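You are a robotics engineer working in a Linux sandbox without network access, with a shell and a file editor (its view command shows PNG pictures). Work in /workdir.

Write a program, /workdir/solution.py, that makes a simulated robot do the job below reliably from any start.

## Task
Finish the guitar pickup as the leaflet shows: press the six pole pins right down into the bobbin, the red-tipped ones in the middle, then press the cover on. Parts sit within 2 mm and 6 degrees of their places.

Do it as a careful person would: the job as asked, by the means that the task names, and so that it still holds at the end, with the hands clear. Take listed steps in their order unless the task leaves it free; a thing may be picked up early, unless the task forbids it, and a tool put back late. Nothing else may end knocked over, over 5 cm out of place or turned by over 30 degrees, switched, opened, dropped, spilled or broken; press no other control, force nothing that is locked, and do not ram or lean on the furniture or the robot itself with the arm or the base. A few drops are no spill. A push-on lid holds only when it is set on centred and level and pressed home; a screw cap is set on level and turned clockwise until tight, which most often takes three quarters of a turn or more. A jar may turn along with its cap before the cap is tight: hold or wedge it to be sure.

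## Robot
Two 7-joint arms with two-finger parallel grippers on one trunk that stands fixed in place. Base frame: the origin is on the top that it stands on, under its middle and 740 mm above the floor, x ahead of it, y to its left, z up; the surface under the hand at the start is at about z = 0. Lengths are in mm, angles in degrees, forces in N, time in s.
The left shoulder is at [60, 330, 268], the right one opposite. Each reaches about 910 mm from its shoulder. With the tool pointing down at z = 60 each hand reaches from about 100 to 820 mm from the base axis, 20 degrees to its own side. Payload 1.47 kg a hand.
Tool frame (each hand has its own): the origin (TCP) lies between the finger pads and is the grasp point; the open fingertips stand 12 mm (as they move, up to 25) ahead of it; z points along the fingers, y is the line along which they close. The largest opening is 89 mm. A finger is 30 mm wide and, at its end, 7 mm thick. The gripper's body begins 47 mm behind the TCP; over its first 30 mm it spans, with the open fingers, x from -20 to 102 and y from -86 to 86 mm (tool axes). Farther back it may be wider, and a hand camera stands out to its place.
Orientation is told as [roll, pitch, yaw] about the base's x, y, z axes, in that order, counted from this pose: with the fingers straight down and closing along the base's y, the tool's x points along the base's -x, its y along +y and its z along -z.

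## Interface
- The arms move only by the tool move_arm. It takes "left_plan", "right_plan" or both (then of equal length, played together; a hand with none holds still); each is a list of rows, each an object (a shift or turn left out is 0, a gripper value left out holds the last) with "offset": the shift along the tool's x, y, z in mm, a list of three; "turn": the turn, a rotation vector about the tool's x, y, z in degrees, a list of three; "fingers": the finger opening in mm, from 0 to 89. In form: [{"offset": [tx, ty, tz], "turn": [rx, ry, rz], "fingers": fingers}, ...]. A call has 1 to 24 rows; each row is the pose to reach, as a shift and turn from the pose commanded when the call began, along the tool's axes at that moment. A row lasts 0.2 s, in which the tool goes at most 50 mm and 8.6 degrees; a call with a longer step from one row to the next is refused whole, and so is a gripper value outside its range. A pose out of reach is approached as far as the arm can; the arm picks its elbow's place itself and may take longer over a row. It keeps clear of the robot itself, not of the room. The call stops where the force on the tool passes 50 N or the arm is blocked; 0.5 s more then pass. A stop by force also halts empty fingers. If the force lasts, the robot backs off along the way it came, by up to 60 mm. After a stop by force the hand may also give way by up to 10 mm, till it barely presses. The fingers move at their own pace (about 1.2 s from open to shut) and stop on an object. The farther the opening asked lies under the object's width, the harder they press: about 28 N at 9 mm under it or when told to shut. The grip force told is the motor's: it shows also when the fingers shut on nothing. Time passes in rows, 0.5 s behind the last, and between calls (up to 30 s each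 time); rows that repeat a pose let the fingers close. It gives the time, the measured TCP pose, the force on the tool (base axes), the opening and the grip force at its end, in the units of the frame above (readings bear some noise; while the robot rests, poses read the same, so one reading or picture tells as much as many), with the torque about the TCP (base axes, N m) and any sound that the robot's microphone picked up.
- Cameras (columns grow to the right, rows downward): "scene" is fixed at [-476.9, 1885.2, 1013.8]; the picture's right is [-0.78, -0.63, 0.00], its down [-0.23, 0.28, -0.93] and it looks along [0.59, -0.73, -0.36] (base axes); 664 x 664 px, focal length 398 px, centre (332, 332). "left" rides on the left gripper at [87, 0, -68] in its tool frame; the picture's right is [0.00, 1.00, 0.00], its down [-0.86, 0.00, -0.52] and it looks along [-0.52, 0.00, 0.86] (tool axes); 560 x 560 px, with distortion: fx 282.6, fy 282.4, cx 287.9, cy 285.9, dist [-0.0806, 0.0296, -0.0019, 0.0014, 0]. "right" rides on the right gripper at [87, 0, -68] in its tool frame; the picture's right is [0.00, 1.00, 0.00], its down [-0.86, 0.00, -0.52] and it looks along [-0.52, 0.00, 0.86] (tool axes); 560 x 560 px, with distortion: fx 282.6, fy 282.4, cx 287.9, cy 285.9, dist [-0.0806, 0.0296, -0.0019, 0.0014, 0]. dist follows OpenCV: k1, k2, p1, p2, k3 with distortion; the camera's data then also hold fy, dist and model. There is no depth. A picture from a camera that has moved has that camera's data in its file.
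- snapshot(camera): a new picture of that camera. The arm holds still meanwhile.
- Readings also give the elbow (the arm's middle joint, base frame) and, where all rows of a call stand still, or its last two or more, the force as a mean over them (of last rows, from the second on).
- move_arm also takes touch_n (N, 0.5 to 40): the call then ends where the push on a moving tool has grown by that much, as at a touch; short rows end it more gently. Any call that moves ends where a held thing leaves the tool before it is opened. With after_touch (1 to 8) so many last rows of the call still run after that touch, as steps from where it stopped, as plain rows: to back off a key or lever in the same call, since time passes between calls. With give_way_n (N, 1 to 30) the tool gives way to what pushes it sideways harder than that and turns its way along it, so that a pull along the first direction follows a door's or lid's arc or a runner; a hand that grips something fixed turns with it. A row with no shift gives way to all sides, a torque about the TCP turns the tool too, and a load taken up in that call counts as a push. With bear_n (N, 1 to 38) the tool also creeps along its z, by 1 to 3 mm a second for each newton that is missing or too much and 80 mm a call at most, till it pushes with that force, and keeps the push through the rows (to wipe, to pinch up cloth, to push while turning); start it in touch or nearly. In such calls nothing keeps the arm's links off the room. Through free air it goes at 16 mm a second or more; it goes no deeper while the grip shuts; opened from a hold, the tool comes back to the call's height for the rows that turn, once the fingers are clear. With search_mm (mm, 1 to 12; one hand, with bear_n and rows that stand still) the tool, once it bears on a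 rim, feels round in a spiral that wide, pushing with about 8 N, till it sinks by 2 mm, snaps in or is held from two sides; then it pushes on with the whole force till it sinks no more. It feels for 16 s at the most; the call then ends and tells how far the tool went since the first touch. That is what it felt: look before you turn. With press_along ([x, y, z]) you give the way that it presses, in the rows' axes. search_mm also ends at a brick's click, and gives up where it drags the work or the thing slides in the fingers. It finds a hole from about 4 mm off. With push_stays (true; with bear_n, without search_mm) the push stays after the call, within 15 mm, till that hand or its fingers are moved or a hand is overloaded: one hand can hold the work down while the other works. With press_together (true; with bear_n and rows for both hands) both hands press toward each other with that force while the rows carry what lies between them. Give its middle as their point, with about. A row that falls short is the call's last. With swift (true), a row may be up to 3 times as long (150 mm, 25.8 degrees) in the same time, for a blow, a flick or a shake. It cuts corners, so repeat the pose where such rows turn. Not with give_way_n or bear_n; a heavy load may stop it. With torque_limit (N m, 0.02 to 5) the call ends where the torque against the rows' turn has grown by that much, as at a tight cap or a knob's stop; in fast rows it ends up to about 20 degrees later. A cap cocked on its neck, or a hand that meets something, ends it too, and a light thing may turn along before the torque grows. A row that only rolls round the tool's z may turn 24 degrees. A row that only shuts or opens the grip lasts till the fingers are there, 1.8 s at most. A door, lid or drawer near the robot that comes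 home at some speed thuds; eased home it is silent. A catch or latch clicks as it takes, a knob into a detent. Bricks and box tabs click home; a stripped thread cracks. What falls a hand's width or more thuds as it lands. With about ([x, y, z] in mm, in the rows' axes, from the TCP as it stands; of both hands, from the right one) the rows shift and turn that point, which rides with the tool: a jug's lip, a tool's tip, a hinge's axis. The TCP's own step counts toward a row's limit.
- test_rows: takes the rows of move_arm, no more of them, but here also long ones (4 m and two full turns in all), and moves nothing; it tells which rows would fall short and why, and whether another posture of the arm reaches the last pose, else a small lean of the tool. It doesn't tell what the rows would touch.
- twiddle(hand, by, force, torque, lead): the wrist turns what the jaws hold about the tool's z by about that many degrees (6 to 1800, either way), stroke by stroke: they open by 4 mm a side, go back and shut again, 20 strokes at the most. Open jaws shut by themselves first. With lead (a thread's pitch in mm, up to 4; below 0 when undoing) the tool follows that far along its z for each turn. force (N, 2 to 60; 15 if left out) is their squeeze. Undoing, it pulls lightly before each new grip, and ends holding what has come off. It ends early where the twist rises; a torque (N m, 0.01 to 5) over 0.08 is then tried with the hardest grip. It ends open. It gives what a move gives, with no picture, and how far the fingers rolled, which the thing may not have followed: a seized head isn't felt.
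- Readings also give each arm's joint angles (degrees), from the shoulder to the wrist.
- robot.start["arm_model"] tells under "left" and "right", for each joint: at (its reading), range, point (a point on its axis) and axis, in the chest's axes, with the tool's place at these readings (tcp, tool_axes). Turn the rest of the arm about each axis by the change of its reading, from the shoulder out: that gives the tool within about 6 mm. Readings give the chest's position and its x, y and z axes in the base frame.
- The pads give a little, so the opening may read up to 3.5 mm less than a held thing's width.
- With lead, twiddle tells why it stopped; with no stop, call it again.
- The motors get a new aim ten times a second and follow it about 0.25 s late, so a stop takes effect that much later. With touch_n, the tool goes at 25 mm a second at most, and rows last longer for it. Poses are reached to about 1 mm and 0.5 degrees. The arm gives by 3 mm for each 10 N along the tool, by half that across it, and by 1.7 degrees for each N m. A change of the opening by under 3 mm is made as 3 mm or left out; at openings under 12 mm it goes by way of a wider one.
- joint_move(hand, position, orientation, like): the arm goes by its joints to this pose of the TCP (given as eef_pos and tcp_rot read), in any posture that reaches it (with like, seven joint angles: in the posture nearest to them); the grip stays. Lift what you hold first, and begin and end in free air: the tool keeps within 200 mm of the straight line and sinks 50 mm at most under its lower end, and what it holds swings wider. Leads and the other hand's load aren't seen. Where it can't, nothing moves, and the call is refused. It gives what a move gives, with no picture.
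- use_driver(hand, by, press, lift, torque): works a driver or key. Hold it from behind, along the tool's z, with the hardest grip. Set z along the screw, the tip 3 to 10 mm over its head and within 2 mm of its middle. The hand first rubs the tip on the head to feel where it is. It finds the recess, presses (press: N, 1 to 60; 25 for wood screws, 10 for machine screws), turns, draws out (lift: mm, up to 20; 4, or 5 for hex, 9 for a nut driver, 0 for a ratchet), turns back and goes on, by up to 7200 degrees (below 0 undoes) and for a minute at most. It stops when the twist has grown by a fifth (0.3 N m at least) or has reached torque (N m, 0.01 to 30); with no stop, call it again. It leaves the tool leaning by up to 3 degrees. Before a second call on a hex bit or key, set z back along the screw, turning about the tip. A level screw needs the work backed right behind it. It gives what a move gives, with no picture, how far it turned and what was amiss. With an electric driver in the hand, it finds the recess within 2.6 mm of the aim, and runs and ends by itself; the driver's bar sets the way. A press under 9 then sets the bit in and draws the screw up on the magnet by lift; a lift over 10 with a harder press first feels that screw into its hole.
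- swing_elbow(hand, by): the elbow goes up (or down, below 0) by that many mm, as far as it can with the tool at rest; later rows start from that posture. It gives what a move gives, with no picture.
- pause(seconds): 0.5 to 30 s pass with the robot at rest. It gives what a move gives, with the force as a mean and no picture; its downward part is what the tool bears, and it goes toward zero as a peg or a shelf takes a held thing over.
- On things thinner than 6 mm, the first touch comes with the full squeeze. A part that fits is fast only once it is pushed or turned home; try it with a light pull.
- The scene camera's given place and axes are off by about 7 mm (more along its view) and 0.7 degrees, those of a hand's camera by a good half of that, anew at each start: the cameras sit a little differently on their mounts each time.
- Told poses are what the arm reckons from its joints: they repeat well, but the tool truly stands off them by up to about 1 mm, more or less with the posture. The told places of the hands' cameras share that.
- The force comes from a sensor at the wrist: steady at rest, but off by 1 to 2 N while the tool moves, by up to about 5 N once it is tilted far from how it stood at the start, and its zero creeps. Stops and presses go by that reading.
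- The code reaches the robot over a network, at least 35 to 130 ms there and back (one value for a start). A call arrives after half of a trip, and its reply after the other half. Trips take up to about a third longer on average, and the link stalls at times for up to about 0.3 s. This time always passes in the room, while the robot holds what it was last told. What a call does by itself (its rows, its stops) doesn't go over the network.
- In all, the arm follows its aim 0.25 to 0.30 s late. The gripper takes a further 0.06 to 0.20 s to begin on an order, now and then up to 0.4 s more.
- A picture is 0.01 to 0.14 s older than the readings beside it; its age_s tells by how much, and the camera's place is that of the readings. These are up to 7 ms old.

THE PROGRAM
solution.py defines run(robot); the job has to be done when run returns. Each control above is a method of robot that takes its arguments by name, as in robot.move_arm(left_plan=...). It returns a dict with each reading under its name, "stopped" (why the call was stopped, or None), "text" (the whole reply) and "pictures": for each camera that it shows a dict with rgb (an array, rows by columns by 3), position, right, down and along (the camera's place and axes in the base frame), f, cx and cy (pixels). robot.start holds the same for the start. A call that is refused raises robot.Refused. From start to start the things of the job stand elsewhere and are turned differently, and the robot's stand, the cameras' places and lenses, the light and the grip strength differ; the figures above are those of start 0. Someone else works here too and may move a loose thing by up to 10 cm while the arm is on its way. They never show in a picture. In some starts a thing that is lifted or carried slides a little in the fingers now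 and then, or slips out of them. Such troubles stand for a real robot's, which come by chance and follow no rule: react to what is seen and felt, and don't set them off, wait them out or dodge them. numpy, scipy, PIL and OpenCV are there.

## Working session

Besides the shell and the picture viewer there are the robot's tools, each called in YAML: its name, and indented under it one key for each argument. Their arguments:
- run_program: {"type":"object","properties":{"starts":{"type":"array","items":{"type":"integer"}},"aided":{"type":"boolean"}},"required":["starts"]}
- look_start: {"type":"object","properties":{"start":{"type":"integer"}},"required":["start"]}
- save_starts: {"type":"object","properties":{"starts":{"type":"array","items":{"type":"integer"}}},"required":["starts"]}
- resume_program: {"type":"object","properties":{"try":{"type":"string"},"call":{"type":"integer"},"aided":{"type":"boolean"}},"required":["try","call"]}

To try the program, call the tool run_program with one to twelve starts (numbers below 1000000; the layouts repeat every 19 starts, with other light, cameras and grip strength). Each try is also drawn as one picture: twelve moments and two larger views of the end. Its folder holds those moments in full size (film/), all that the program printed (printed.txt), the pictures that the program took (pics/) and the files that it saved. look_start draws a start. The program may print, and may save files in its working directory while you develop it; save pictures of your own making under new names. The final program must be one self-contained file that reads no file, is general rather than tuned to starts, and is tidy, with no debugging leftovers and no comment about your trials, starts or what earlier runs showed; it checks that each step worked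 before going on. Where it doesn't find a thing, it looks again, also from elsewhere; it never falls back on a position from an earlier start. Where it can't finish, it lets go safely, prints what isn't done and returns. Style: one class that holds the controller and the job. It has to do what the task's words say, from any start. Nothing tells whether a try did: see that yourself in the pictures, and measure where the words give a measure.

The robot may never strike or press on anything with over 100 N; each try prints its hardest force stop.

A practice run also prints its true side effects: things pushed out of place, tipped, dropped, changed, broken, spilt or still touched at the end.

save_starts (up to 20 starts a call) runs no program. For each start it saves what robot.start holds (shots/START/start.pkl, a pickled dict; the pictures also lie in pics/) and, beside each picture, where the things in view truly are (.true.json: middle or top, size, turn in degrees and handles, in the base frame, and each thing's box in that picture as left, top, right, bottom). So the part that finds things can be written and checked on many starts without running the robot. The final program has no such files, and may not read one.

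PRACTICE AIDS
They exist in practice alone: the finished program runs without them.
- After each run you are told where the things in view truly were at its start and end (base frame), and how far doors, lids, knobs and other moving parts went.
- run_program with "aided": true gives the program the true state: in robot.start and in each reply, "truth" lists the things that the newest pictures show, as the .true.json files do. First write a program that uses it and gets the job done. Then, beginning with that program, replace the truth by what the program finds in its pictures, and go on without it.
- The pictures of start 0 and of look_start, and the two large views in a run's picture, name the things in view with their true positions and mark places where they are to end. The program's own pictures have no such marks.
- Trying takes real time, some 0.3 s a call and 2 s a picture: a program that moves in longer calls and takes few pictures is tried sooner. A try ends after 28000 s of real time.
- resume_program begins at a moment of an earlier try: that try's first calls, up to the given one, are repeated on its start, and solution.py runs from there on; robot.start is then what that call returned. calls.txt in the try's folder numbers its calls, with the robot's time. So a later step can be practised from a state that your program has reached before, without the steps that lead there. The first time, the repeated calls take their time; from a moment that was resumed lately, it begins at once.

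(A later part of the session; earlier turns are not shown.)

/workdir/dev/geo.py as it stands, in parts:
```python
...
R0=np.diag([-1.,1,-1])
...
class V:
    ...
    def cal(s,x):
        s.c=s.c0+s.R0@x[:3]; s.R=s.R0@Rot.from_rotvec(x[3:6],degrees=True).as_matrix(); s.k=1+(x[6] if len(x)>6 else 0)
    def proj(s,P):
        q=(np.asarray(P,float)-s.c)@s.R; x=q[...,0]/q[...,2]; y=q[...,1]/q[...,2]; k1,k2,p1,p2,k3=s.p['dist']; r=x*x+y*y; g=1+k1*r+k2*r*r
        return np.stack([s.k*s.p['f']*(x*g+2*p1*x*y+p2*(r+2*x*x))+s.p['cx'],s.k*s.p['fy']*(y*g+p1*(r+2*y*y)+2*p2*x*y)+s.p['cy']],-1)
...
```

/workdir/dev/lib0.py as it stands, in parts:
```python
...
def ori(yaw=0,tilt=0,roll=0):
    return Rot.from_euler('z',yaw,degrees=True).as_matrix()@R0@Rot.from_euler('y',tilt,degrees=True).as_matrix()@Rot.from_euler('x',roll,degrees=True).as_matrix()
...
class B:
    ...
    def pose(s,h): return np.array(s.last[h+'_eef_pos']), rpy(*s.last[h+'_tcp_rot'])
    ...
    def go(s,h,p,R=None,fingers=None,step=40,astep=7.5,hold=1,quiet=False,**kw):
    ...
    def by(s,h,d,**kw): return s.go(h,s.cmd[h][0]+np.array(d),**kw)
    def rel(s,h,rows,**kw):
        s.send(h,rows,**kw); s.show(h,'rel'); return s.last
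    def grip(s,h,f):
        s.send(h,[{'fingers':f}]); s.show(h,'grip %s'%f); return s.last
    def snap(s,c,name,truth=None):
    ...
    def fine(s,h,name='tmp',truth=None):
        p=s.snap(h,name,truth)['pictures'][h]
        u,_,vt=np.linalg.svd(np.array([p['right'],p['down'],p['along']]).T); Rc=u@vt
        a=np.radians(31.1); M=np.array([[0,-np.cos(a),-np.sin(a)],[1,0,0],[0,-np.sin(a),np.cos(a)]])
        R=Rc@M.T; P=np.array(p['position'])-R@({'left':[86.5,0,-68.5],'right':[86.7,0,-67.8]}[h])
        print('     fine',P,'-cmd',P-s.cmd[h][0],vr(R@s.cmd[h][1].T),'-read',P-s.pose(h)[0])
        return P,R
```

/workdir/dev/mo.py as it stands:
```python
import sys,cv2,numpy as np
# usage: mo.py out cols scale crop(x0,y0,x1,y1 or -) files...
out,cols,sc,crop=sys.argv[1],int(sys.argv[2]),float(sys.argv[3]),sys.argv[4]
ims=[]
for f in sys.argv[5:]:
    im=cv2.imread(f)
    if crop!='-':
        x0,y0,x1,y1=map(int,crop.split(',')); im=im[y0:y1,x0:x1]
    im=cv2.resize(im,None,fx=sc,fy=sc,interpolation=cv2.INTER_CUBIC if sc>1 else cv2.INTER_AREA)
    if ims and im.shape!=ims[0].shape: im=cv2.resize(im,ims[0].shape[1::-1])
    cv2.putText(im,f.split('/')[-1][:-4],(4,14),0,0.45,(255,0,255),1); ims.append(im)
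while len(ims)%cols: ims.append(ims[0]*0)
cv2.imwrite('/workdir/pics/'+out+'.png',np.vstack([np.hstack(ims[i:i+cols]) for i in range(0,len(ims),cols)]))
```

```bash
cd /workdir/runs/008_start1; head -12 printed.txt | cut -c1-130; grep "^rel" printed.txt | cut -c80-400
```

```text
go [ 248.3 -100.9   80. ] t 27.1 l [248.5, -100.9, 82.8] e [0.2 0.  0. ] [ 0.1 -0.1 -0.1] F [-0.3, 0.0, -0.2] op 6.5 27.7 stopped 
go [ 249.  -100.9   80. ] t 30.9 l [249.4, -101.4, 83.7] e [ 0.4 -0.5  0. ] [ 0.  -0.1 -0.1] F [-0.2, 0.0, 0.0] op 6.5 27.1 stoppe
go [ 249.7 -100.9   80. ] t 34.6 l [249.8, -101.4, 83.7] e [ 0.1 -0.5  0. ] [ 0.  -0.1 -0.1] F [-0.1, -0.3, 0.4] op 6.5 26.9 stopp
go [ 250.3 -100.9   80. ] t 38.5 l [250.7, -101.0, 84.0] e [ 0.4 -0.1  0. ] [ 0.  -0.1 -0.1] F [-0.1, -0.5, 0.7] op 6.0 27.3 stopp
go [ 247.6 -100.9   80. ] t 42.8 l [248.0, -101.4, 82.1] e [ 0.4 -0.5  0. ] [ 0.  -0.1 -0.1] F [0.0, 0.0, -0.1] op 6.0 27.9 stoppe
go [ 246.9 -100.9   80. ] t 47.0 l [247.5, -101.7, 82.6] e [ 0.6 -0.8  0. ] [ 0.  -0.1 -0.1] F [0.2, -0.2, 0.2] op 6.0 26.7 stoppe
go [ 246.3 -100.9   80. ] t 51.1 l [247.3, -101.7, 82.5] e [ 1.  -0.8  0. ] [ 0.  -0.1 -0.1] F [0.5, 0.0, 0.3] op 6.0 27.0 stopped
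go [ 248.3 -100.2   80. ] t 55.4 l [248.3, -100.8, 82.0] e [ 0.  -0.6  0. ] [ 0.  -0.1 -0.1] F [-0.2, 0.1, 0.1] op 6.0 27.2 stoppe
go [248.3 -99.5  80. ] t 59.7 l [248.0, -101.0, 80.9] e [-0.3 -1.5  0.9] [ 0.  -0.1 -0.1] F [-0.6, 0.6, 2.1] op 6.0 27.2  
go [ 248.3 -101.6   80. ] t 63.5 l [248.6, -102.3, 83.9] e [ 0.3 -0.7  0. ] [ 0.  -0.1 -0.1] F [0.0, 0.0, 0.1] op 6.0 27.6 stopped
go [ 248.3 -102.3   80. ] t 67.2 l [248.5, -103.3, 84.6] e [ 0.2 -1.   0. ] [ 0.  -0.1 -0.1] F [0.3, -0.3, 0.4] op 6.0 27.4 stoppe
go [ 249.8 -100.9   86. ] t 69.1 l [249.6, -101.9, 85.6] e [-0.2 -1.  -0.4] [ 0.  -0.1 -0.1] F [-0.3, -0.2, -0.1] op 6.0 27.6  
p 6.0 27.7 stopped in row 4 (left hand): it sank and bears again, or is held from two sides; the comm ['the left tool went since the first touch: [-2.3, 1.0, -8.5]']
p 6.0 26.9  
p 6.0 27.4 stopped in row 4 (left hand): it sank and bears again, or is held from two sides; the comm ['the left tool went since the first touch: [-2.1, 2.4, -6.1]']
op 6.0 27.7  
```

```bash
cd /workdir/dev; cat > e7.py <<'E'
def run(robot):
    b=B(robot); L='left'
    def J(h='left'): print('     J',b.last[h+'_joint angles'],b.last[h+'_elbow'])
    b.go('right',[300,-380,300],ori(0))
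    b.go(L,[330.6,83.7,100],ori(-37),fingers=14); J()
    b.go(L,[330.6,83.7,45]); b.snap(L,'k0')
    b.go(L,[330.6,83.7,30],step=1.5,touch_n=2)
    b.by(L,[0,0,0.5])
    b.grip(L,0); b.snap(L,'k1','plain')
    b.by(L,[0,0,25]); b.snap(L,'k2')
    b.go(L,[300,280,50],ori(90)); J(); b.snap(L,'k3')
    b.go(L,[300,280,33]); b.go(L,[300,280,15],step=1.5,touch_n=2)
    b.grip(L,13); b.by(L,[0,0,40]); b.snap(L,'k4','plain')
    R=ori(90,60); q=np.array([-15,0,24.])
    P=np.array([300,280+4.5,0.9])
    b.go(L,P+[0,0,40]-R@q,R); J(); b.fine(L,'k5')
    b.go(L,P+[0,0,8]-R@q,R); b.fine(L,'k6')
    b.go(L,P+[0,0,-5]-R@q,R,step=1.2,touch_n=2); J(); print('corner',b.pose(L)[0]+R@q)
    b.grip(L,0); b.snap(L,'k7','plain')
    b.by(L,[0,0,40]); b.snap(L,'k8','plain')
    R=ori(90,-30)
    b.go(L,np.array([300,250,90])-R@q,R); J(); b.snap(L,'k9','plain')
    R=ori(1.5,-30)
    b.go(L,np.array([248,-100,85])-R@q,R); J(); b.snap(L,'k10','p')
E
cat lib0.py e7.py > ../solution.py
```

```text
(no output)
```

run_program:
  starts: [1]
  aided: true

```text
start 1: the program ran to its end; ended at 34 s after 30 calls; force stops 0; side effects: pu pole4 is still touched; picture: runs/009_start1/film.png
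truly, at the start (base frame, mm): clamped pickup bobbin middle [248.0, -106.0, 29.0], turned -88.0 degrees; plain pole pin middle [228.0, 47.0, 22.0], turned -88.0 degrees; plain pole pin middle [229.0, -1.0, 22.0], turned -88.0 degrees; red-tipped pole pin middle [228.0, 23.0, 23.0], turned -88.0 degrees; red-tipped pole pin middle [261.0, 0.0, 23.0], turned -88.0 degrees; plain pole pin middle [329.0, 82.0, 13.0], turned -127.0 degrees; plain pole pin middle [260.0, 24.0, 22.0], turned -88.0 degrees; cream pickup cover middle [310.0, -219.0, 17.0], turned -142.0 degrees; pickup leaflet middle [547.0, -94.0, 133.0], turned -92.0 degrees; pickup board middle [258.0, -106.0, 9.0], turned -88.0 degrees
truly, at the end (base frame, mm): clamped pickup bobbin middle [248.0, -106.0, 29.0], turned -88.0 degrees; plain pole pin middle [228.0, 47.0, 22.0], turned -88.0 degrees; plain pole pin middle [229.0, -1.0, 22.0], turned -88.0 degrees; red-tipped pole pin middle [228.0, 23.0, 23.0], turned -88.0 degrees; red-tipped pole pin middle [261.0, 0.0, 23.0], turned -88.0 degrees; plain pole pin middle [245.0, -101.0, 80.0], turned -160.0 degrees; plain pole pin middle [260.0, 24.0, 22.0], turned -88.0 degrees; cream pickup cover middle [310.0, -219.0, 17.0], turned -142.0 degrees; pickup board middle [258.0, -106.0, 9.0], turned -88.0 degrees; pickup leaflet middle [547.0, -94.0, 133.0], turned -92.0 degrees
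03 -0.14] -read [ 0.91 -0.06  0.69]
go [300.  297.8  33.9] t 22.9 l [299.3, 296.5, 34.1] e [-0.7 -1.3  0.2] [ 0.   0.  -0.2] F [0.1, -0.4, -0.4] op 12.7 0.0  
     fine [300.21 296.39  34.7 ] -cmd [ 0.21 -1.4   0.81] [ 0.14  0.08 -0.15] -read [ 0.91 -0.11  0.6 ]
go [300.  297.8  20.9] t 25.4 l [299.6, 297.2, 25.7] e [-0.4 -0.6  0. ] [ 0.1 -0.  -0.1] F [0.4, -0.2, 0.1] op 12.7 0.1 stopped in row 9 (left hand): the force on the tool changed by as much as was asked; the c 
     J [77.0, -35.4, -118.2, 157.5, 20.8, 46.3, -144.8] [62.1, 525.0, 493.1]
corner [299.6  283.92   0.71]
grip 0 t 26.6 l [299.6, 297.1, 25.7] e [-0.4 -0.7  0. ] [ 0.1  0.  -0.2] F [0.3, -0.2, -0.3] op 6.5 27.3  
    plain pole pin [228.0, 47.0, 22.0] -88.0 0 [13.0, 30.0]
    plain pole pin [229.0, -1.0, 22.0] -88.0 0 [13.0, 30.0]
    plain pole pin [299.0, 278.0, 3.0] -5.0 90 [-1.0, 7.0]
    plain pole pin [260.0, 24.0, 22.0] -88.0 0 [13.0, 30.0]
go [300.  297.8  65.7] t 27.6 l [299.8, 297.6, 66.0] e [-0.2 -0.2  0.3] [ 0.1  0.  -0.2] F [0.2, 0.0, -0.8] op 6.5 26.9  
    plain pole pin [228.0, 47.0, 22.0] -88.0 0 [13.0, 30.0]
    plain pole pin [229.0, -1.0, 22.0] -88.0 0 [13.0, 30.0]
    plain pole pin [299.0, 279.0, 44.0] -5.0 90 [39.0, 48.0]
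    plain pole pin [260.0, 24.0, 22.0] -88.0 0 [13.0, 30.0]
go [300.  225.  103.3] t 30.9 l [299.6, 224.1, 102.9] e [-0.4 -0.9 -0.4] [-0.   0.3  0.2] F [0.2, 0.0, -0.2] op 6.5 26.9  
     J [18.6, -13.6, 22.6, 153.7, -19.9, 60.6, -37.0] [33.0, 318.0, 564.1]
    plain pole pin [229.0, -1.0, 22.0] -88.0 0 [13.0, 30.0]
    plain pole pin [299.0, 246.0, 84.0] -72.0 4 [75.0, 93.0]
    plain pole pin [260.0, 24.0, 22.0] -88.0 0 [13.0, 30.0]
go [ 223.  -100.7   98.3] t 34.1 l [223.0, -101.4, 99.2] e [-0.  -0.7  0.9] [-0.  -0.   0.3] F [0.1, -0.4, -0.1] op 6.5 27.6  
     J [39.2, 12.4, 41.8, 131.3, -53.9, 49.4, -58.1] [115.9, 239.0, 546.2]
    clamped pickup bobbin [248.0, -106.0, 29.0] -88.0 0 [10.0, 47.0]
    plain pole pin [228.0, 47.0, 22.0] -88.0 0 [13.0, 30.0]
    plain pole pin [229.0, -1.0, 22.0] -88.0 0 [13.0, 30.0]
    red-tipped pole pin [228.0, 23.0, 23.0] -88.0 0 [13.0, 32.0]
    red-tipped pole pin [261.0, 0.0, 23.0] -88.0 0 [13.0, 32.0]
    plain pole pin [245.0, -101.0, 80.0] -160.0 3 [71.0, 89.0]
    plain pole pin [260.0, 24.0, 22.0] -88.0 0 [13.0, 30.0]
    cream pickup cover [310.0, -219.0, 17.0] -142.0 0 [10.0, 24.0]
    pickup board [258.0, -106.0, 9.0] -88.0 0 [0.0, 18.0]
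    pickup leaflet [547.0, -94.0, 133.0] -92.0 0 [0.0, 265.0]
```

```bash
cd /workdir/runs/009_start1; head -32 printed.txt | grep -v "22.0\] -88" | cut -c1-125; cd /workdir/dev; R=../runs/009_start1; python3 mo.py t1 6 2 210,230,350,410 $R/k{0,1,2,3,4,5,6,7,8,9,10}.png
```

```text
go [ 300 -380  300] t 1.6 r [299.2, -379.8, 299.7] e [-0.8  0.2 -0.3] [-0.   0.2 -0. ] F [0.1, 0.0, -0.3] op 88.8 0.2  
go [330.6  83.7 100. ] t 3.6 l [330.7, 84.2, 99.8] e [ 0.1  0.5 -0.2] [ 0.1  0.1 -0. ] F [0.2, -0.3, 0.0] op 13.7 0.0  
     J [56.0, -7.5, -13.9, 148.5, -2.8, 38.9, -172.7] [77.0, 327.0, 564.8]
go [330.6  83.7  45. ] t 4.8 l [329.7, 83.8, 45.0] e [-0.9  0.1  0. ] [ 0.1  0.1 -0. ] F [0.0, -0.1, -0.2] op 13.7 0.1  
go [330.6  83.7  30. ] t 7.2 l [330.0, 83.4, 35.4] e [-0.6 -0.3  0. ] [-0.   0.1  0. ] F [-0.1, 0.0, 0.2] op 13.7 0.0 stopped
go [330.6  83.7  35.9] t 8.2 l [330.2, 83.3, 35.4] e [-0.4 -0.4 -0.5] [ 0.  0. -0.] F [0.0, -0.3, 0.0] op 13.7 0.0  
grip 0 t 9.3 l [330.2, 83.2, 35.4] e [-0.4 -0.5 -0.5] [ 0.  0. -0.] F [0.1, -0.4, 0.1] op 6.0 27.2  
    plain pole pin [330.0, 83.0, 13.0] -127.0 90 [9.0, 17.0]
go [330.6  83.7  60.9] t 10.4 l [330.8, 83.6, 59.6] e [ 0.2 -0.1 -1.3] [-0.1  0.1 -0. ] F [0.1, 0.0, -0.4] op 6.0 27.5  
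go [300 280  50] t 14.6 l [299.0, 279.1, 48.1] e [-1.  -0.9 -1.9] [ 0.2 -0.1 -0.1] F [-0.1, -0.5, -0.6] op 6.0 26.7  
     J [19.5, -22.7, -10.0, 173.9, -8.5, 28.7, -72.4] [1.0, 360.1, 558.1]
go [300 280  33] t 15.7 l [298.8, 279.2, 31.5] e [-1.2 -0.8 -1.5] [ 0.2 -0.1 -0.2] F [0.2, -0.2, -0.3] op 6.0 26.9  
go [300 280  15] t 17.5 l [299.8, 279.1, 25.0] e [-0.2 -0.9  0. ] [ 0.2 -0.1 -0.2] F [0.4, 0.0, 0.3] op 6.0 27.0 stopped in r
grip 13 t 18.5 l [299.6, 279.0, 25.1] e [-0.4 -1.   0.1] [-0.1 -0.1 -0.1] F [0.0, -0.8, 0.6] op 12.7 0.1  
go [300. 280.  65.] t 19.4 l [299.5, 279.1, 64.9] e [-0.5 -0.9 -0.1] [-0.1 -0.1 -0.1] F [0.3, -0.1, 0.1] op 12.7 0.1  
    plain pole pin [300.0, 278.0, 3.0] 0.0 90 [-1.0, 7.0]
go [300.  297.8  65.9] t 21.9 l [299.8, 297.0, 66.2] e [-0.2 -0.8  0.3] [ 0.1 -0.  -0.2] F [0.0, -0.4, -0.7] op 12.7 0.1  
     J [63.9, -28.4, -102.8, 159.0, 25.4, 54.1, -143.7] [39.9, 486.9, 520.0]
     fine [300.71 296.94  66.89] -cmd [ 0.71 -0.85  1.  ] [ 0.16  0.03 -0.14] -read [ 0.91 -0.06  0.69]
go [300.  297.8  33.9] t 22.9 l [299.3, 296.5, 34.1] e [-0.7 -1.3  0.2] [ 0.   0.  -0.2] F [0.1, -0.4, -0.4] op 12.7 0.0  
     fine [300.21 296.39  34.7 ] -cmd [ 0.21 -1.4   0.81] [ 0.14  0.08 -0.15] -read [ 0.91 -0.11  0.6 ]
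go [300.  297.8  20.9] t 25.4 l [299.6, 297.2, 25.7] e [-0.4 -0.6  0. ] [ 0.1 -0.  -0.1] F [0.4, -0.2, 0.1] op 12.7 0.1 stopp
     J [77.0, -35.4, -118.2, 157.5, 20.8, 46.3, -144.8] [62.1, 525.0, 493.1]
corner [299.6  283.92   0.71]
grip 0 t 26.6 l [299.6, 297.1, 25.7] e [-0.4 -0.7  0. ] [ 0.1  0.  -0.2] F [0.3, -0.2, -0.3] op 6.5 27.3  
```

View /workdir/pics/t1.png

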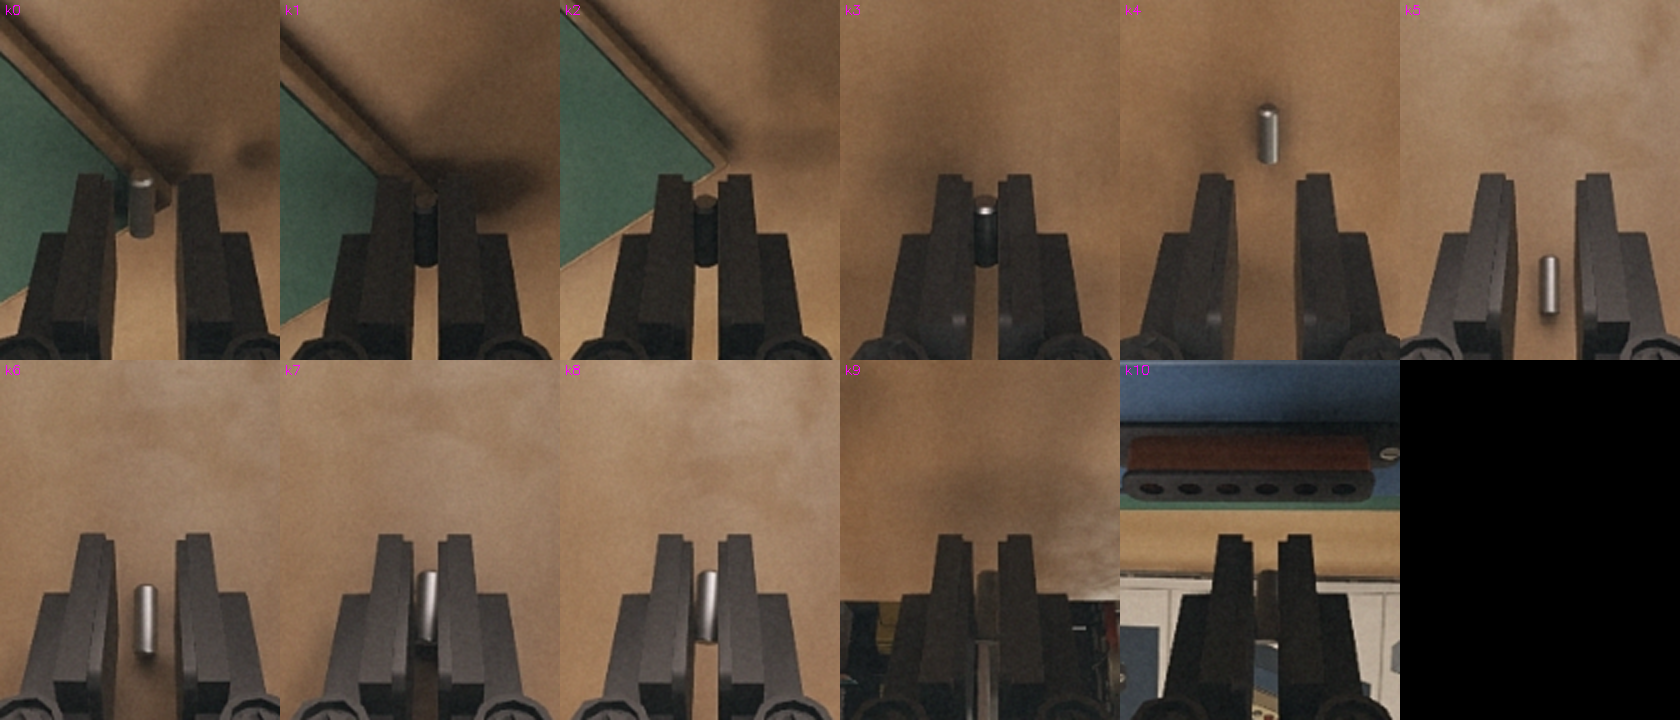

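```bash
cd /workdir/dev; cat > e8.py <<'E'
def run(robot):
    b=B(robot); L='left'
    R=ori(1.5,-30); dn=(R.T@[0,0,-1]).tolist()
    def T():
        o=b.snap(L,'tmp')
        for t in o['truth']:
            if t['centre'][2]>35 and 'pin' in t['name']: print('   ',t['name'],t['centre'],t['yaw'],t['tilt'],t['foot_top_z'],b.last['left_tcp_rot'])
    b.go(L,[225.5,-91.5,85],R); T()
    b.go(L,[225.5,-91.5,77]); T()
    b.go(L,[225.5,-91.5,68],step=1,touch_n=2.5); T()
    b.rel(L,[{}]*6,bear_n=4,give_way_n=1,press_along=dn); T()
    b.rel(L,[{}]*4,bear_n=8,search_mm=3,press_along=dn); T()
    b.grip(L,12); T()
    b.by(L,[0,0,25]); b.snap(L,'n1'); T()
    b.go(L,[248,-89,95],ori(1.5),fingers=0)
    b.go(L,[248,-89,70],step=2,touch_n=2)
    b.rel(L,[{}]*16,bear_n=20,give_way_n=1); T()
    b.rel(L,[{}]*6,bear_n=1,give_way_n=1); T()
    b.by(L,[0,0,25]); T()
    b.go(L,[330,-40,130],ori(-45,0),fingers=12)
    b.go('right',[290,-230,200],ori(40,-20))
    b.go('right',[250,-190,150],ori(40,-42))
    b.snap('right','side1')
    b.go(L,[330,-40,130],ori(45,0))
    b.snap('right','side2')
E
cat lib0.py e8.py > ../solution.py
```

```text
(no output)
```

resume_program:
  try: "009_start1"
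  call: 30
  aided: true

```text
start 1: the program ran to its end; ended at 80 s after 29 calls; force stops 0; side effects: none; picture: runs/010_start1/film.png
truly, at the start (base frame, mm): clamped pickup bobbin middle [248.0, -106.0, 29.0], turned -88.0 degrees; plain pole pin middle [228.0, 47.0, 22.0], turned -88.0 degrees; plain pole pin middle [229.0, -1.0, 22.0], turned -88.0 degrees; red-tipped pole pin middle [228.0, 23.0, 23.0], turned -88.0 degrees; red-tipped pole pin middle [261.0, 0.0, 23.0], turned -88.0 degrees; plain pole pin middle [329.0, 82.0, 13.0], turned -127.0 degrees; plain pole pin middle [260.0, 24.0, 22.0], turned -88.0 degrees; cream pickup cover middle [310.0, -219.0, 17.0], turned -142.0 degrees; pickup leaflet middle [547.0, -94.0, 133.0], turned -92.0 degrees; pickup board middle [258.0, -106.0, 9.0], turned -88.0 degrees
truly, at the end (base frame, mm): clamped pickup bobbin middle [246.0, -106.0, 29.0], turned -87.0 degrees; plain pole pin middle [228.0, 47.0, 22.0], turned -88.0 degrees; plain pole pin middle [229.0, -1.0, 22.0], turned -88.0 degrees; red-tipped pole pin middle [228.0, 23.0, 23.0], turned -88.0 degrees; red-tipped pole pin middle [261.0, 0.0, 23.0], turned -88.0 degrees; plain pole pin middle [246.0, -90.0, 41.0], turned -164.0 degrees; plain pole pin middle [260.0, 24.0, 22.0], turned -88.0 degrees; cream pickup cover middle [310.0, -219.0, 17.0], turned -142.0 degrees; pickup board middle [258.0, -106.0, 9.0], turned -88.0 degrees; pickup leaflet middle [547.0, -94.0, 133.0], turned -92.0 degrees
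much as was asked; the  
    plain pole pin [247.0, -91.0, 52.0] -161.0 3 [43.0, 60.0] [0.0, -30.0, 1.3]
rel t 40.6 l [225.3, -91.7, 69.5] e [0. 0. 0.] [0. 0. 0.] F [0.5, -0.1, 3.6] op 6.5 27.3  
    plain pole pin [247.0, -91.0, 51.0] -161.0 3 [42.0, 59.0] [-0.1, -30.2, 1.3]
rel t 57.5 l [222.2, -90.8, 66.5] e [0. 0. 0.] [0. 0. 0.] F [0.2, -0.4, 0.7] op 6.0 27.5 stopped in row 4 (left hand): it sank and bears again, or is held from two sides; the comm ['the left tool went since the first touch: [-3.3, 0.7, -0.6]']
    plain pole pin [245.0, -90.0, 48.0] -162.0 6 [39.0, 56.0] [-0.3, -29.8, 3.1]
grip 12 t 59.0 l [221.8, -90.9, 66.7] e [-0.4 -0.1  0.2] [-0.   0.1  0. ] F [-0.8, -0.3, 0.1] op 12.0 0.1  
    plain pole pin [245.0, -90.0, 48.0] -162.0 5 [39.0, 56.0] [-0.3, -29.7, 3.1]
go [222.2 -90.8  91.5] t 60.1 l [222.3, -91.2, 91.5] e [ 0.1 -0.4  0. ] [-0.   0.1  0. ] F [0.1, -0.2, -0.2] op 12.0 0.1  
    plain pole pin [245.0, -90.0, 48.0] -162.0 5 [39.0, 56.0] [-0.3, -29.7, 3.1]
go [248 -89  95] t 61.8 l [248.0, -89.3, 94.6] e [ 0.  -0.3 -0.4] [-0.   0.  -0.1] F [-0.2, 0.2, 0.1] op 0.0 22.6  
go [248 -89  70] t 64.4 l [247.7, -89.2, 80.1] e [-0.3 -0.2  0. ] [ 0.1  0.  -0.1] F [-0.3, 0.2, 0.6] op 0.0 22.7 stopped in row 10 (left hand): the force on the tool changed by as much as was asked; the  
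rel t 68.1 l [248.6, -89.4, 72.7] e [0. 0. 0.] [0. 0. 0.] F [0.8, -0.6, 19.5] op 0.0 22.4  ['heard: snap']
    plain pole pin [246.0, -90.0, 40.0] -163.0 0 [32.0, 49.0] [-0.2, 0.4, 1.4]
rel t 70.0 l [247.7, -87.3, 73.2] e [0. 0. 0.] [0. 0. 0.] F [-0.1, -2.2, 2.5] op 0.0 22.8  
    plain pole pin [246.0, -90.0, 41.0] -164.0 0 [32.0, 49.0] [0.2, 0.5, 1.4]
go [247.7 -87.3  98.2] t 71.0 l [247.2, -86.7, 97.1] e [-0.5  0.6 -1.1] [ 0.1  0.  -0. ] F [-0.2, 0.2, 0.0] op 0.0 22.4  
    plain pole pin [246.0, -90.0, 41.0] -164.0 0 [32.0, 49.0] [0.3, 0.5, 1.4]
go [330 -40 130] t 73.3 l [329.7, -39.1, 129.1] e [-0.3  0.9 -0.9] [0.1 0.3 0. ] F [-0.2, -0.1, -0.4] op 12.0 0.0  
go [ 290 -230  200] t 75.2 r [289.6, -229.1, 200.4] e [-0.4  0.9  0.4] [0.1 0.1 0.1] F [0.6, 0.3, 0.2] op 88.8 0.1  
go [ 250 -190  150] t 76.2 r [273.2, -212.1, 178.3] e [ 23.2 -22.1  28.3] [-8.1  9.4 -0.1] F [0.5, 0.5, 0.4] op 88.8 0.0  ['right hand out of reach, approached as far as the arm can: row 2 (row 2: joint 2, 4 at its end (1 is at the shoulder); short by 17.0 mm and 5.0 degrees)']
go [330 -40 130] t 79.7 l [329.7, -39.5, 128.5] e [-0.3  0.5 -1.5] [0.2 0.1 0.3] F [-0.3, -0.3, 0.0] op 12.0 0.1
```

```bash
cd /workdir/runs/010_start1; head -6 printed.txt | cut -c1-125; cd /workdir/dev; R=../runs/010_start1; python3 mo.py t1 3 1 - $R/n1.png $R/side1.png $R/side2.png
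```

```text
go [225.5 -91.5  85. ] t 35.2 l [225.0, -91.1, 84.8] e [-0.5  0.4 -0.2] [-0.   0.  -0.2] F [0.4, -0.3, 0.0] op 6.5 27.5  
    plain pole pin [247.0, -90.0, 66.0] -161.0 3 [57.0, 75.0] [0.0, -30.0, 1.3]
go [225.5 -91.5  77. ] t 36.2 l [225.3, -91.3, 76.5] e [-0.2  0.2 -0.5] [-0.   0.  -0.2] F [0.4, -0.4, 0.1] op 6.5 26.8  
    plain pole pin [247.0, -91.0, 58.0] -161.0 3 [49.0, 66.0] [0.0, -30.0, 1.3]
go [225.5 -91.5  68. ] t 38.8 l [225.4, -91.6, 70.6] e [-0.1 -0.1  0. ] [-0.   0.  -0.2] F [0.6, -0.3, 0.5] op 6.5 27.3 stopp
    plain pole pin [247.0, -91.0, 52.0] -161.0 3 [43.0, 60.0] [0.0, -30.0, 1.3]
```

View /workdir/pics/t1.png

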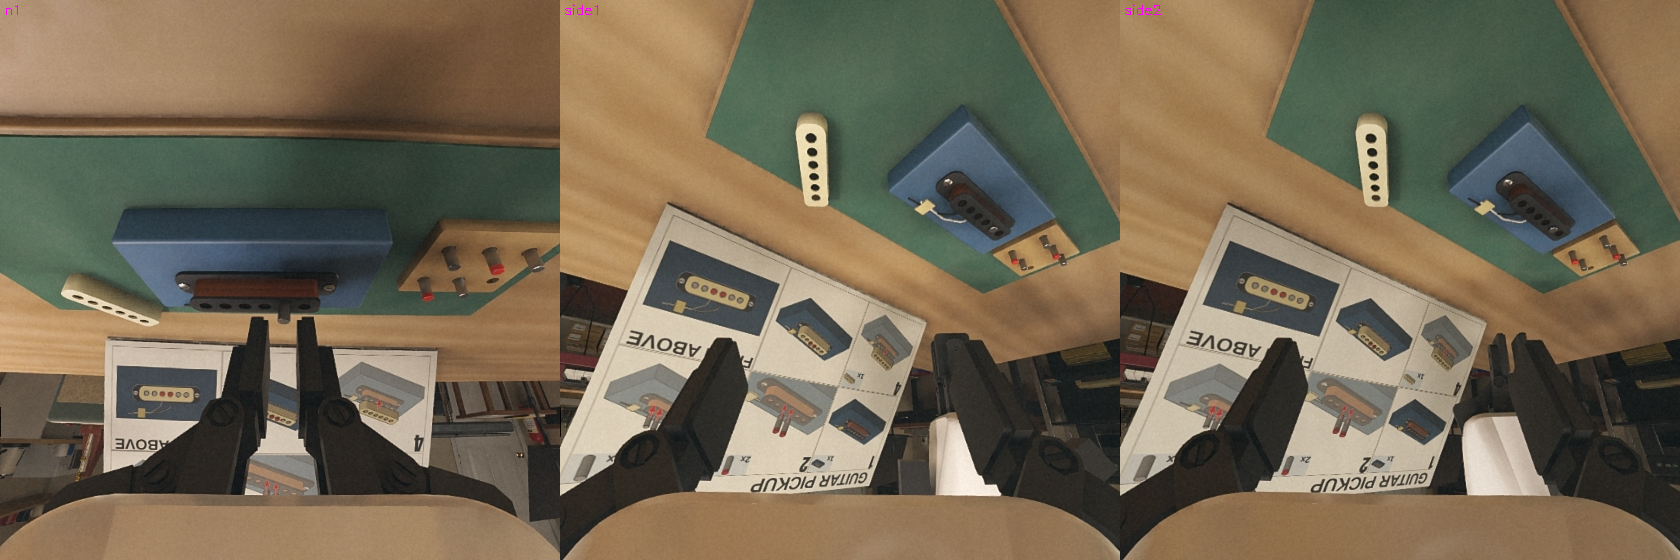

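```bash
cd /workdir/dev; cat > kin.py <<'E'
from geo import *
import time
st=pickle.load(open('../shots/1/start.pkl','rb'))
def ori(yaw=0,tilt=0): return Rot.from_euler('z',yaw,degrees=True).as_matrix()@R0@Rot.from_euler('y',tilt,degrees=True).as_matrix()
def chain(h,q):
    m=st['arm_model'][h];R=np.eye(3);t=np.array([0,0,268.]);A=[];P=[]
    for a,p,q0,qq in zip(m['axis'],m['point'],m['at'],q):
        a=np.array(a);a=a/np.linalg.norm(a);r=cv2.Rodrigues(a*np.radians(qq-q0))[0];p=np.array(p)
        A.append(R@a);P.append(R@p+t)
        t=t+R@(p-r@p);R=R@r
    return R@np.array(m['tcp'])+t,R@np.array(m['tool_axes']).T,np.array(A),np.array(P)
def ik(h,p,R,W=np.array([0,0,1,0,0.3,0,0])):
    m=st['arm_model'][h];s=1 if h=='left' else -1;lim=np.array(m['range'])
    w=p-R[:,2]*247; head=-s*np.degrees(np.arctan2(w[1]-330*s,w[0]-60))
    yaw=np.degrees(np.arctan2(-R[0,1],R[1,1])); j7=(head+s*yaw)%360-180
    q=np.array([head,0,0,130,0,50,j7])
    for i in range(60):
        pp,RR,A,P=chain(h,q)
        e=np.r_[(p-pp)/300,Rot.from_matrix(R@RR.T).as_rotvec()]
        J=np.vstack([np.cross(A,pp-P).T/300,A.T]);Ji=J.T@np.linalg.inv(J@J.T+1e-4*np.eye(6))
        d=Ji@e-(np.eye(7)-np.linalg.pinv(J)@J)@(np.radians(q)*W)*0.5
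        q=q+np.degrees(d*min(1,0.3/np.abs(d).max()))
        if np.abs(d).max()<1e-3: break
    return q,np.linalg.norm(e)*300,min((q-lim[:,0]).min(),(lim[:,1]-q).min()),P,i
if __name__=='__main__':
    print(chain('left',[77.0,-35.4,-118.2,157.5,20.8,46.3,-144.8])[3])
    q0=np.array([-15,0,24.])
    for x,y in ((330,45),(330,150),(330,250),(360,250),(370,320)):
        for yaw in (70,90,110):
            R=ori(yaw,60);q,e,m,P,i=ik('left',np.array([x,y,0])-R@q0,R);q2,e2,m2,_,_=ik('left',np.array([x,y,25]),ori(yaw))
            print(x,y,yaw,q.round(),round(e,1),round(m),'wrist',P[5].round(),i,'| vert',round(m2))
    for x,y in ((245,-10),(207,-19),(297,-76),(274,-226)):
        for yaw in (-60,-40,0,45,100,135):
            R=ori(yaw,-30);q,e,m,P,i=ik('left',np.array([x,y,55])-R@q0,R);q2,e2,m2,_,_=ik('left',np.array([x,y,75]),ori(yaw))
            print(x,y,yaw,q.round(),round(e,1),round(m),'wrist',P[5].round(),i,'| vert',round(m2),round(e2))
    for x,y in ((163,-217),(173,-226),(249,-407),(312,-338),(298,-279),(204,-208),(274,-226),(200,165),(234,182)):
        print(x,y,[(h,)+tuple(np.round(ik(h,np.array([x,y,35]),ori(0))[k]) for k in (0,1,2)) for h in('left','right')])
E
python3 kin.py | sed 's/np.float64//g; s/array//g'
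cat > m2.py <<'E'
from geo import *
x=np.load('x1.npy')
v=V('../runs/003_start1/a_leaf.pkl');v.cal(x[:7])
def back(v,uv,z):
    return least_squares(lambda p:v.proj([p[0],p[1],z])-uv,[450,-90]).x
print('foot',back(v,[559.5-188/2,559.5-634/2],0.9),back(v,[559.5-917/2,559.5-652/2],0.9))
v.p=p=pickle.load(open('../shots/1/start.pkl','rb'))['pictures']['left'];v.c0=p['position'];v.R0=np.array([p['right'],p['down'],p['along']]).T;v.cal(x[:7])
print('top',back(v,[295,487],265))
E
python3 m2.py
```

```text
[[ 60.   330.   268.  ]
 [ 60.   330.   268.  ]
 [ 21.84 495.39 506.83]
 [ 62.38 525.5  492.48]
 [256.24 479.85 203.29]
 [256.24 479.85 203.29]
 [299.9  426.96 100.9 ]]
330 45 70 [  13.   22.    5.  142.   78.   60. -162.] 0.3 13 wrist [373. 233. 211.] 6 | vert 36
330 45 90 [  18.   16.    2.  153.  104.   56. -168.] 0.0 7 wrist [314. 235. 213.] 15 | vert 36
330 45 110 [  28.   11.    1.  162.  136.   55. -175.] 0.0 0 wrist [259. 220. 214.] 23 | vert 36
330 150 70 [  -5.   21.    4.  144.   61.   65. -164.] 0.0 11 wrist [376. 336. 212.] 11 | vert 22
330 150 90 [  -5.   15.    3.  156.   82.   60. -169.] 0.0 6 wrist [316. 340. 213.] 15 | vert 22
330 150 110 [   0.    9.    1.  167.  109.   58. -175.] 0.0 0 wrist [259. 326. 214.] 20 | vert 22
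330 250 70 [ -22.   23.    4.  141.   45.   70. -165.] 0.0 10 wrist [377. 435. 212.] 11 | vert 14
330 250 90 [ -27.   17.    3.  152.   61.   64. -168.] 0.0 7 wrist [314. 440. 213.] 13 | vert 14
330 250 110 [ -28.   11.    2.  163.   81.   60. -173.] 0.0 2 wrist [257. 425. 214.] 16 | vert 14
360 250 70 [ -21.   26.    4.  135.   45.   71. -163.] 0.0 12 wrist [404. 437. 211.] 11 | vert 19
360 250 90 [ -25.   19.    4.  147.   61.   65. -166.] 0.0 9 wrist [341. 440. 212.] 12 | vert 19
360 250 110 [ -25.   13.    2.  159.   82.   60. -171.] 0.0 4 wrist [284. 424. 213.] 15 | vert 19
370 320 70 [ -30.   30.    4.  127.   36.   77. -163.] 0.0 12 wrist [414. 507. 211.] 10 | vert 19
370 320 90 [ -36.   24.    4.  139.   50.   69. -164.] 0.0 11 wrist [348. 511. 212.] 11 | vert 19
370 320 110 [ -39.   17.    3.  151.   68.   63. -167.] 0.0 8 wrist [289. 493. 213.] 13 | vert 19
245 -10 -60 [  63.   -5.    1.  173.    7.  -19. -182.] 0.0 -7 wrist [135. 174. 244.] 22 | vert -4 0
245 -10 -40 [ 57.  -6.  -0. 158. -99.   8. -66.] 0.0 23 wrist [196. 122. 297.] 23 | vert 16 0
245 -10 0 [ 75.  -1.   0. 151. -56.  35. -56.] 0.0 30 wrist [133.  53. 303.] 7 | vert 36 0
245 -10 45 [ 79.  13.  -2. 130. -30.  57. -37.] 0.1 51 wrist [145. -45. 312.] 3 | vert 36 0
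245 -10 100 [ 67.  25.  -1. 111.  -7.  73. -10.] 0.0 70 wrist [246. -95. 319.] 5 | vert 36 0
245 -10 135 [ 57.  25.   1. 111.   6.  74.   9.] 0.0 70 wrist [312. -61. 320.] 4 | vert 36 0
207 -19 -60 [  78.   -5.    3.  173.   32.  -19. -192.] 0.0 -17 wrist [ 87. 157. 245.] 33 | vert 2 0
207 -19 -40 [ 64.  -8.   1. 161. -91.  12. -67.] 0.0 20 wrist [158. 113. 297.] 22 | vert 22 0
207 -19 0 [ 83.  -0.  -0. 150. -52.  39. -53.] 0.0 31 wrist [ 98.  42. 305.] 8 | vert 34 0
207 -19 45 [ 84.  14.  -2. 129. -27.  59. -34.] 0.0 52 wrist [110. -55. 313.] 3 | vert 34 0
207 -19 100 [ 71.  24.  -0. 113.  -5.  73.  -7.] 0.0 68 wrist [ 212. -102.  320.] 3 | vert 34 0
207 -19 135 [ 61.  23.   1. 114.   8.  72.  12.] 0.0 67 wrist [277. -67. 319.] 5 | vert 34 0
297 -76 -60 [ 59.   7.   0. 157.  -1. -14. 180.] 0.0 -5 wrist [190. 110. 244.] 14 | vert -5 0
297 -76 -40 [ 57.   7.  -1. 144. -90.   7. -76.] 0.0 37 wrist [243.  66. 291.] 18 | vert 15 0
297 -76 0 [ 74.  11.  -4. 136. -54.  35. -63.] 0.0 45 wrist [178.  -8. 299.] 12 | vert 53 0
297 -76 45 [ 77.  25.  -4. 113. -29.  61. -43.] 0.0 68 wrist [ 189. -110.  310.] 6 | vert 53 0
297 -76 100 [ 65.  39.  -1.  88.  -7.  82. -13.] 0.0 79 wrist [ 295. -162.  319.] 4 | vert 53 0
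297 -76 135 [56. 40.  1. 87.  5. 83.  9.] 0.0 78 wrist [ 365. -126.  319.] 4 | vert 53 0
274 -226 -60 [  86.   24.  -16.  131.   -5.   -3. -163.] 0.0 12 wrist [188. -32. 246.] 44 | vert 4 0
274 -226 -40 [  82.   24.  -13.  123.  -52.   13. -100.] 0.0 58 wrist [200. -66. 276.] 24 | vert 24 0
274 -226 0 [ 86.  32.  -8. 105. -38.  44. -72.] 0.0 76 wrist [ 145. -154.  294.] 8 | vert 64 0
274 -226 45 [ 83.  52.  -5.  68. -21.  79. -48.] 0.0 66 wrist [ 160. -260.  307.] 5 | vert 84 0
274 -226 100 [ 72.  73.  -2.  27.  -2. 109. -10.] 32.8 30 wrist [ 263. -280.  317.] 59 | vert 84 0
274 -226 135 [ 63.  73.   4.  27.   6. 108.  21.] 24.0 30 wrist [ 347. -245.  316.] 59 | vert 84 0
163 -217 [('left', ([  79.,   32.,   -0.,  108.,   -0.,   41., -101.]), (0.0), (73.0)), ('right', ([  48.,  -58.,   -0.,  193.,   -0.,   45., -132.]), (0.0), (-12.0))]
173 -226 [('left', ([  79.,   33.,   -0.,  105.,   -0.,   42., -101.]), (0.0), (74.0)), ('right', ([  43.,  -58.,   -0.,  193.,   -0.,   45., -137.]), (0.0), (-12.0))]
249 -407 [('left', ([  76.,   75.,   -0.,   29.,    0.,   75., -104.]), (38.0), (32.0)), ('right', ([-22., -30.,  -0., 182.,  -0.,  28., 158.]), (0.0), (-1.0))]
312 -338 [('left', ([  69.,   67.,   -0.,   44.,   -0.,   69., -111.]), (0.0), (47.0)), ('right', ([ -2., -17.,  -0., 173.,  -0.,  24., 178.]), (0.0), (-3.0))]
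298 -279 [('left', ([  69.,   49.,   -0.,   77.,   -0.,   54., -111.]), (0.0), (64.0)), ('right', ([  12.,  -19.,   -0.,  174.,   -0.,   24., -168.]), (0.0), (7.0))]
204 -208 [('left', ([  75.,   32.,   -0.,  108.,   -0.,   41., -105.]), (0.0), (70.0)), ('right', ([  40.,  -36.,   -0.,  185.,   -0.,   31., -140.]), (0.0), (-4.0))]
274 -226 [('left', ([  69.,   38.,   -0.,   97.,   -0.,   45., -111.]), (0.0), (64.0)), ('right', ([  26.,  -20.,   -0.,  175.,   -0.,   24., -154.]), (0.0), (6.0))]
200 165 [('left', ([  50.,  -26.,    0.,  180.,    0.,   26., -130.]), (0.0), (1.0)), ('right', ([  74.,   25.,    0.,  118.,    0.,   37., -106.]), (0.0), (63.0))]
234 182 [('left', ([  40.,  -22.,    0.,  177.,    0.,   25., -140.]), (0.0), (4.0)), ('right', ([  71.,   29.,    0.,  112.,    0.,   39., -109.]), (0.0), (66.0))]
foot [466.44 126.24] [ 449.25 -303.68]
top [611.51 115.27]
```

```bash
cd /workdir/dev; cat > base1.py <<'E'
import numpy as np, cv2, pickle, time
from types import SimpleNamespace as Thing
from scipy.spatial.transform import Rotation
np.set_printoptions(precision=2,suppress=True,linewidth=200)
DOWN=np.diag([-1.,1,-1]); UP=np.array([0,0,1.])
MOUNT={'left':np.array([86.5,0,-68.5]),'right':np.array([86.7,0,-67.8])}
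class B:
    def __init__(self,robot):
        self.robot=robot; self.now=robot.start; self.model=robot.start.get('arm_model') or pickle.load(open('/workdir/shots/1/start.pkl','rb'))['arm_model']
        self.chest=np.array(robot.start['chest position'])
        self.aim={h:self.pose(h) for h in MOUNT}
    @staticmethod
    def turn(w): return cv2.Rodrigues(np.radians(np.asarray(w,float)))[0]
    @staticmethod
    def angle(R): return Rotation.from_matrix(R).as_rotvec(degrees=True)
    def attitude(self,yaw,tilt=0): return self.turn([0,0,yaw])@DOWN@self.turn([0,tilt,0])
    def pose(self,h): return np.array(self.now[h+'_eef_pos']), Rotation.from_euler('xyz',self.now[h+'_tcp_rot'],degrees=True).as_matrix()@DOWN
    def chain(self,hand,q):
        m=self.model[hand]; rot,shift,axes,points=np.eye(3),self.chest.copy(),[],[]
        for axis,point,by in zip(np.array(m['axis']),np.array(m['point']),q-m['at']):
            axes.append(rot@axis); points.append(rot@point+shift)
            step=self.turn(axis*by); shift=shift+rot@(point-step@point); rot=rot@step
        return rot@m['tcp']+shift,rot@np.array(m['tool_axes']).T,np.array(axes),np.array(points)
    def strain(self,hand,q):
        low,high=np.array(self.model[hand]['range']).T
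        under,over=np.maximum(0,low+22-q),np.maximum(0,q-high+22)
        w=np.array([0,0,1/60,0,1/200,0,0])**2
        return (under@under+over@over)/64+w@(q*q),(over-under)/64+w*q,min((q-low).min(),(high-q).min())
    def solve(self,hand,pos,rot,q,relax=True):
        for i in range(50):
            p,r,axes,points=self.chain(hand,q)
            miss=np.r_[(pos-p)/300,np.radians(self.angle(rot@r.T))]
            jac=np.vstack([np.cross(axes,p-points).T/300,axes.T])
            step=np.degrees(jac.T@np.linalg.solve(jac@jac.T+1e-4*np.eye(6),miss))
            if relax and i<40:
                free=np.linalg.svd(jac)[2][-1]
                near=self.strain(hand,q)[1]@free; far=self.strain(hand,q+free)[1]@free
                step=step-free*np.clip(near/max(far-near,3e-4),-8,8)*0.7
            q=q+step*min(1,20/max(np.abs(step).max(),1e-9))
            if np.abs(step).max()<0.1: break
        cost,_,margin=self.strain(hand,q)
        return (cost if margin>4 and np.linalg.norm(miss)<0.004 else np.inf),q
    def posture(self,hand,pos,rot):
        side=1 if hand=='left' else -1
        wrist=pos-247*rot[:,2]-self.chest-self.model[hand]['point'][0]
        heading=-side*np.degrees(np.arctan2(wrist[1],wrist[0])); yaw=np.degrees(np.arctan2(-rot[0,1],rot[1,1]))
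        roll=(heading+side*yaw)%360-180
        best=(np.inf,None)
        for swing in (0,-50,50):
            found=self.solve(hand,pos,rot,np.array([heading-swing,0,swing,130,0,50,roll]))
            best=min(best,found,key=lambda f:f[0])
            if best[0]<2: break
        return best
    def show(s,h,tag=''):
        l=s.now; p,R=s.pose(h); c,Rc=s.aim[h]
        snd=[x for x in l['text'].split('\n') if not x.startswith(('left_','right_','chest','head pan','t:','left joints','right joints','stopped in'))]
        print(tag,'t',l['t'],h[0],l[h+'_eef_pos'],'e',np.round(p-c,1),np.round(s.angle(R@Rc.T),1),'F',l[h+'_contact_force'],'op',l[h+'_opening'],(l['stopped'] or '')[:50],snd or '')
    def jump(self,hand,pos,rot):
        cost,q=self.posture(hand,pos,rot)
        if q is None: print('NO IK',hand,pos); return False
        try: self.now=self.robot.joint_move(hand=hand,position=list(map(float,pos)),orientation=Rotation.from_matrix(rot@DOWN).as_euler('xyz',degrees=True).tolist(),like=q.tolist())
        except self.robot.Refused as e: print('REFUSED',hand,pos,q,e); return False
        self.aim[hand]=(np.array(pos,float),rot); self.show(hand,'jump'); print('      ',round(cost,1),q.round(),np.round(self.now[hand+'_joint angles']-q))
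        return True
    def send(s,h,rows,**kw):
        s.now=s.robot.move_arm(**{h+'_plan':rows},**kw)
        p0,Ra=s.aim[h]; d=Ra@np.array(rows[-1].get('offset',[0,0,0.])); Rb=Ra@s.turn(rows[-1].get('turn',[0,0,0.]))
        if 'bear_n' in kw or 'give_way_n' in kw: s.aim[h]=s.pose(h)
        elif s.now['stopped']:
            p,R=s.pose(h); n=d@d
            f=(p-p0)@d/n if n>1e-6 else 0
            s.aim[h]=(p0+f*d,Ra@s.turn(f*np.array(rows[-1].get('turn',[0,0,0.]))))
        else: s.aim[h]=(p0+d,Rb)
    def go(s,h,p,R=None,fingers=None,step=40,astep=7.5,hold=1,quiet=False,**kw):
        while True:
            p0,Ra=s.aim[h]
            if R is None: R=Ra
            d=Ra.T@(np.array(p,float)-p0); w=s.angle(Ra.T@R)
            n=int(max(1,np.ceil(np.linalg.norm(d)/step),np.ceil(np.linalg.norm(w)/astep)))
            m=min(n,24-hold)
            rows=[{'offset':(d*(i+1)/n).tolist(),'turn':(w*(i+1)/n).tolist()} for i in range(m)]
            if fingers is not None: rows[0]['fingers']=fingers
            if m==n: rows+= [dict(rows[-1]) for _ in range(hold)]
            s.send(h,rows,**kw)
            if m==n or s.now['stopped']: break
        if not quiet: s.show(h,'go '+str(np.round(p,1)))
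    def snap(s,c,name):
        o=s.robot.snapshot(camera=c); p=o['pictures'][c]
        pickle.dump({'pic':dict(p),'hand':c,'read':{k:v for k,v in s.now.items() if k!='pictures'},'truth':o.get('truth')},open(name+'.pkl','wb'))
        return o
    def over(s,h,target,height,yaws=(0,),tilt=12,back=0):
        for yaw in yaws:
            R=s.attitude(yaw,tilt); cam=np.array(target,float)+UP*height+s.turn([0,0,yaw])@[-back,0,0]
            if s.posture(h,cam-R@MOUNT[h],R)[0]<4 and s.jump(h,cam-R@MOUNT[h],R): return True
        print('NO VIEW',target); return False
E
cat > e9.py <<'E'
def run(robot):
    b=B(robot); L='left'
    for h in ('left','right'): b.go(h,b.aim[h][0]+[-100,0,20],fingers=14)
    b.jump('right',np.array([300,-540,300.]),b.attitude(-60))
    b.jump(L,np.array([248,-190,100.]),b.attitude(1.5))
    # block end face at y=-171 ; closing axis along y
    for z in (29,24,19,15,12):
        b.go(L,[246,-200,z+24.5],quiet=True); b.go(L,[246,-175,z+24.5],step=1.5,touch_n=1.5)
    b.go(L,[246,-200,100],quiet=True)
    b.jump(L,np.array([180,-106,100.]),b.attitude(1.5))
    for z in (29,20,12):
        b.go(L,[188,-106,z+24.5],quiet=True); b.go(L,[205,-106,z+24.5],step=1.5,touch_n=1.5)
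    b.go(L,[185,-106,110],quiet=True)
    R=b.attitude(80,60); q=np.array([-15,0,24.])
    b.jump(L,np.array([340,200,100])-R@q,R)
    b.go(L,np.array([340,200,10])-R@q,R)
    b.go(L,np.array([340,200,100])-R@q,R)
    R=b.attitude(0,-30)
    b.jump(L,np.array([248,-106,100])-R@q,R)
    b.jump(L,np.array([200,165,110.]),b.attitude(0))
    b.go(L,[200,165,27])
    print(b.now['left_joint angles'],b.posture(L,np.array([200,165,27.]),b.attitude(0)))
    b.go(L,[200,165,110])
    b.jump(L,np.array([300,540,300.]),b.attitude(60))
    b.jump('right',np.array([249,-407,110.]),b.attitude(-146))
    b.go('right',[249,-407,35])
    print(b.now['right_joint angles'],b.posture('right',np.array([249,-407,35.]),b.attitude(-146)))
    b.go('right',[249,-407,135])
E
cat base1.py e9.py > ../solution.py
```

```text
(no output)
```

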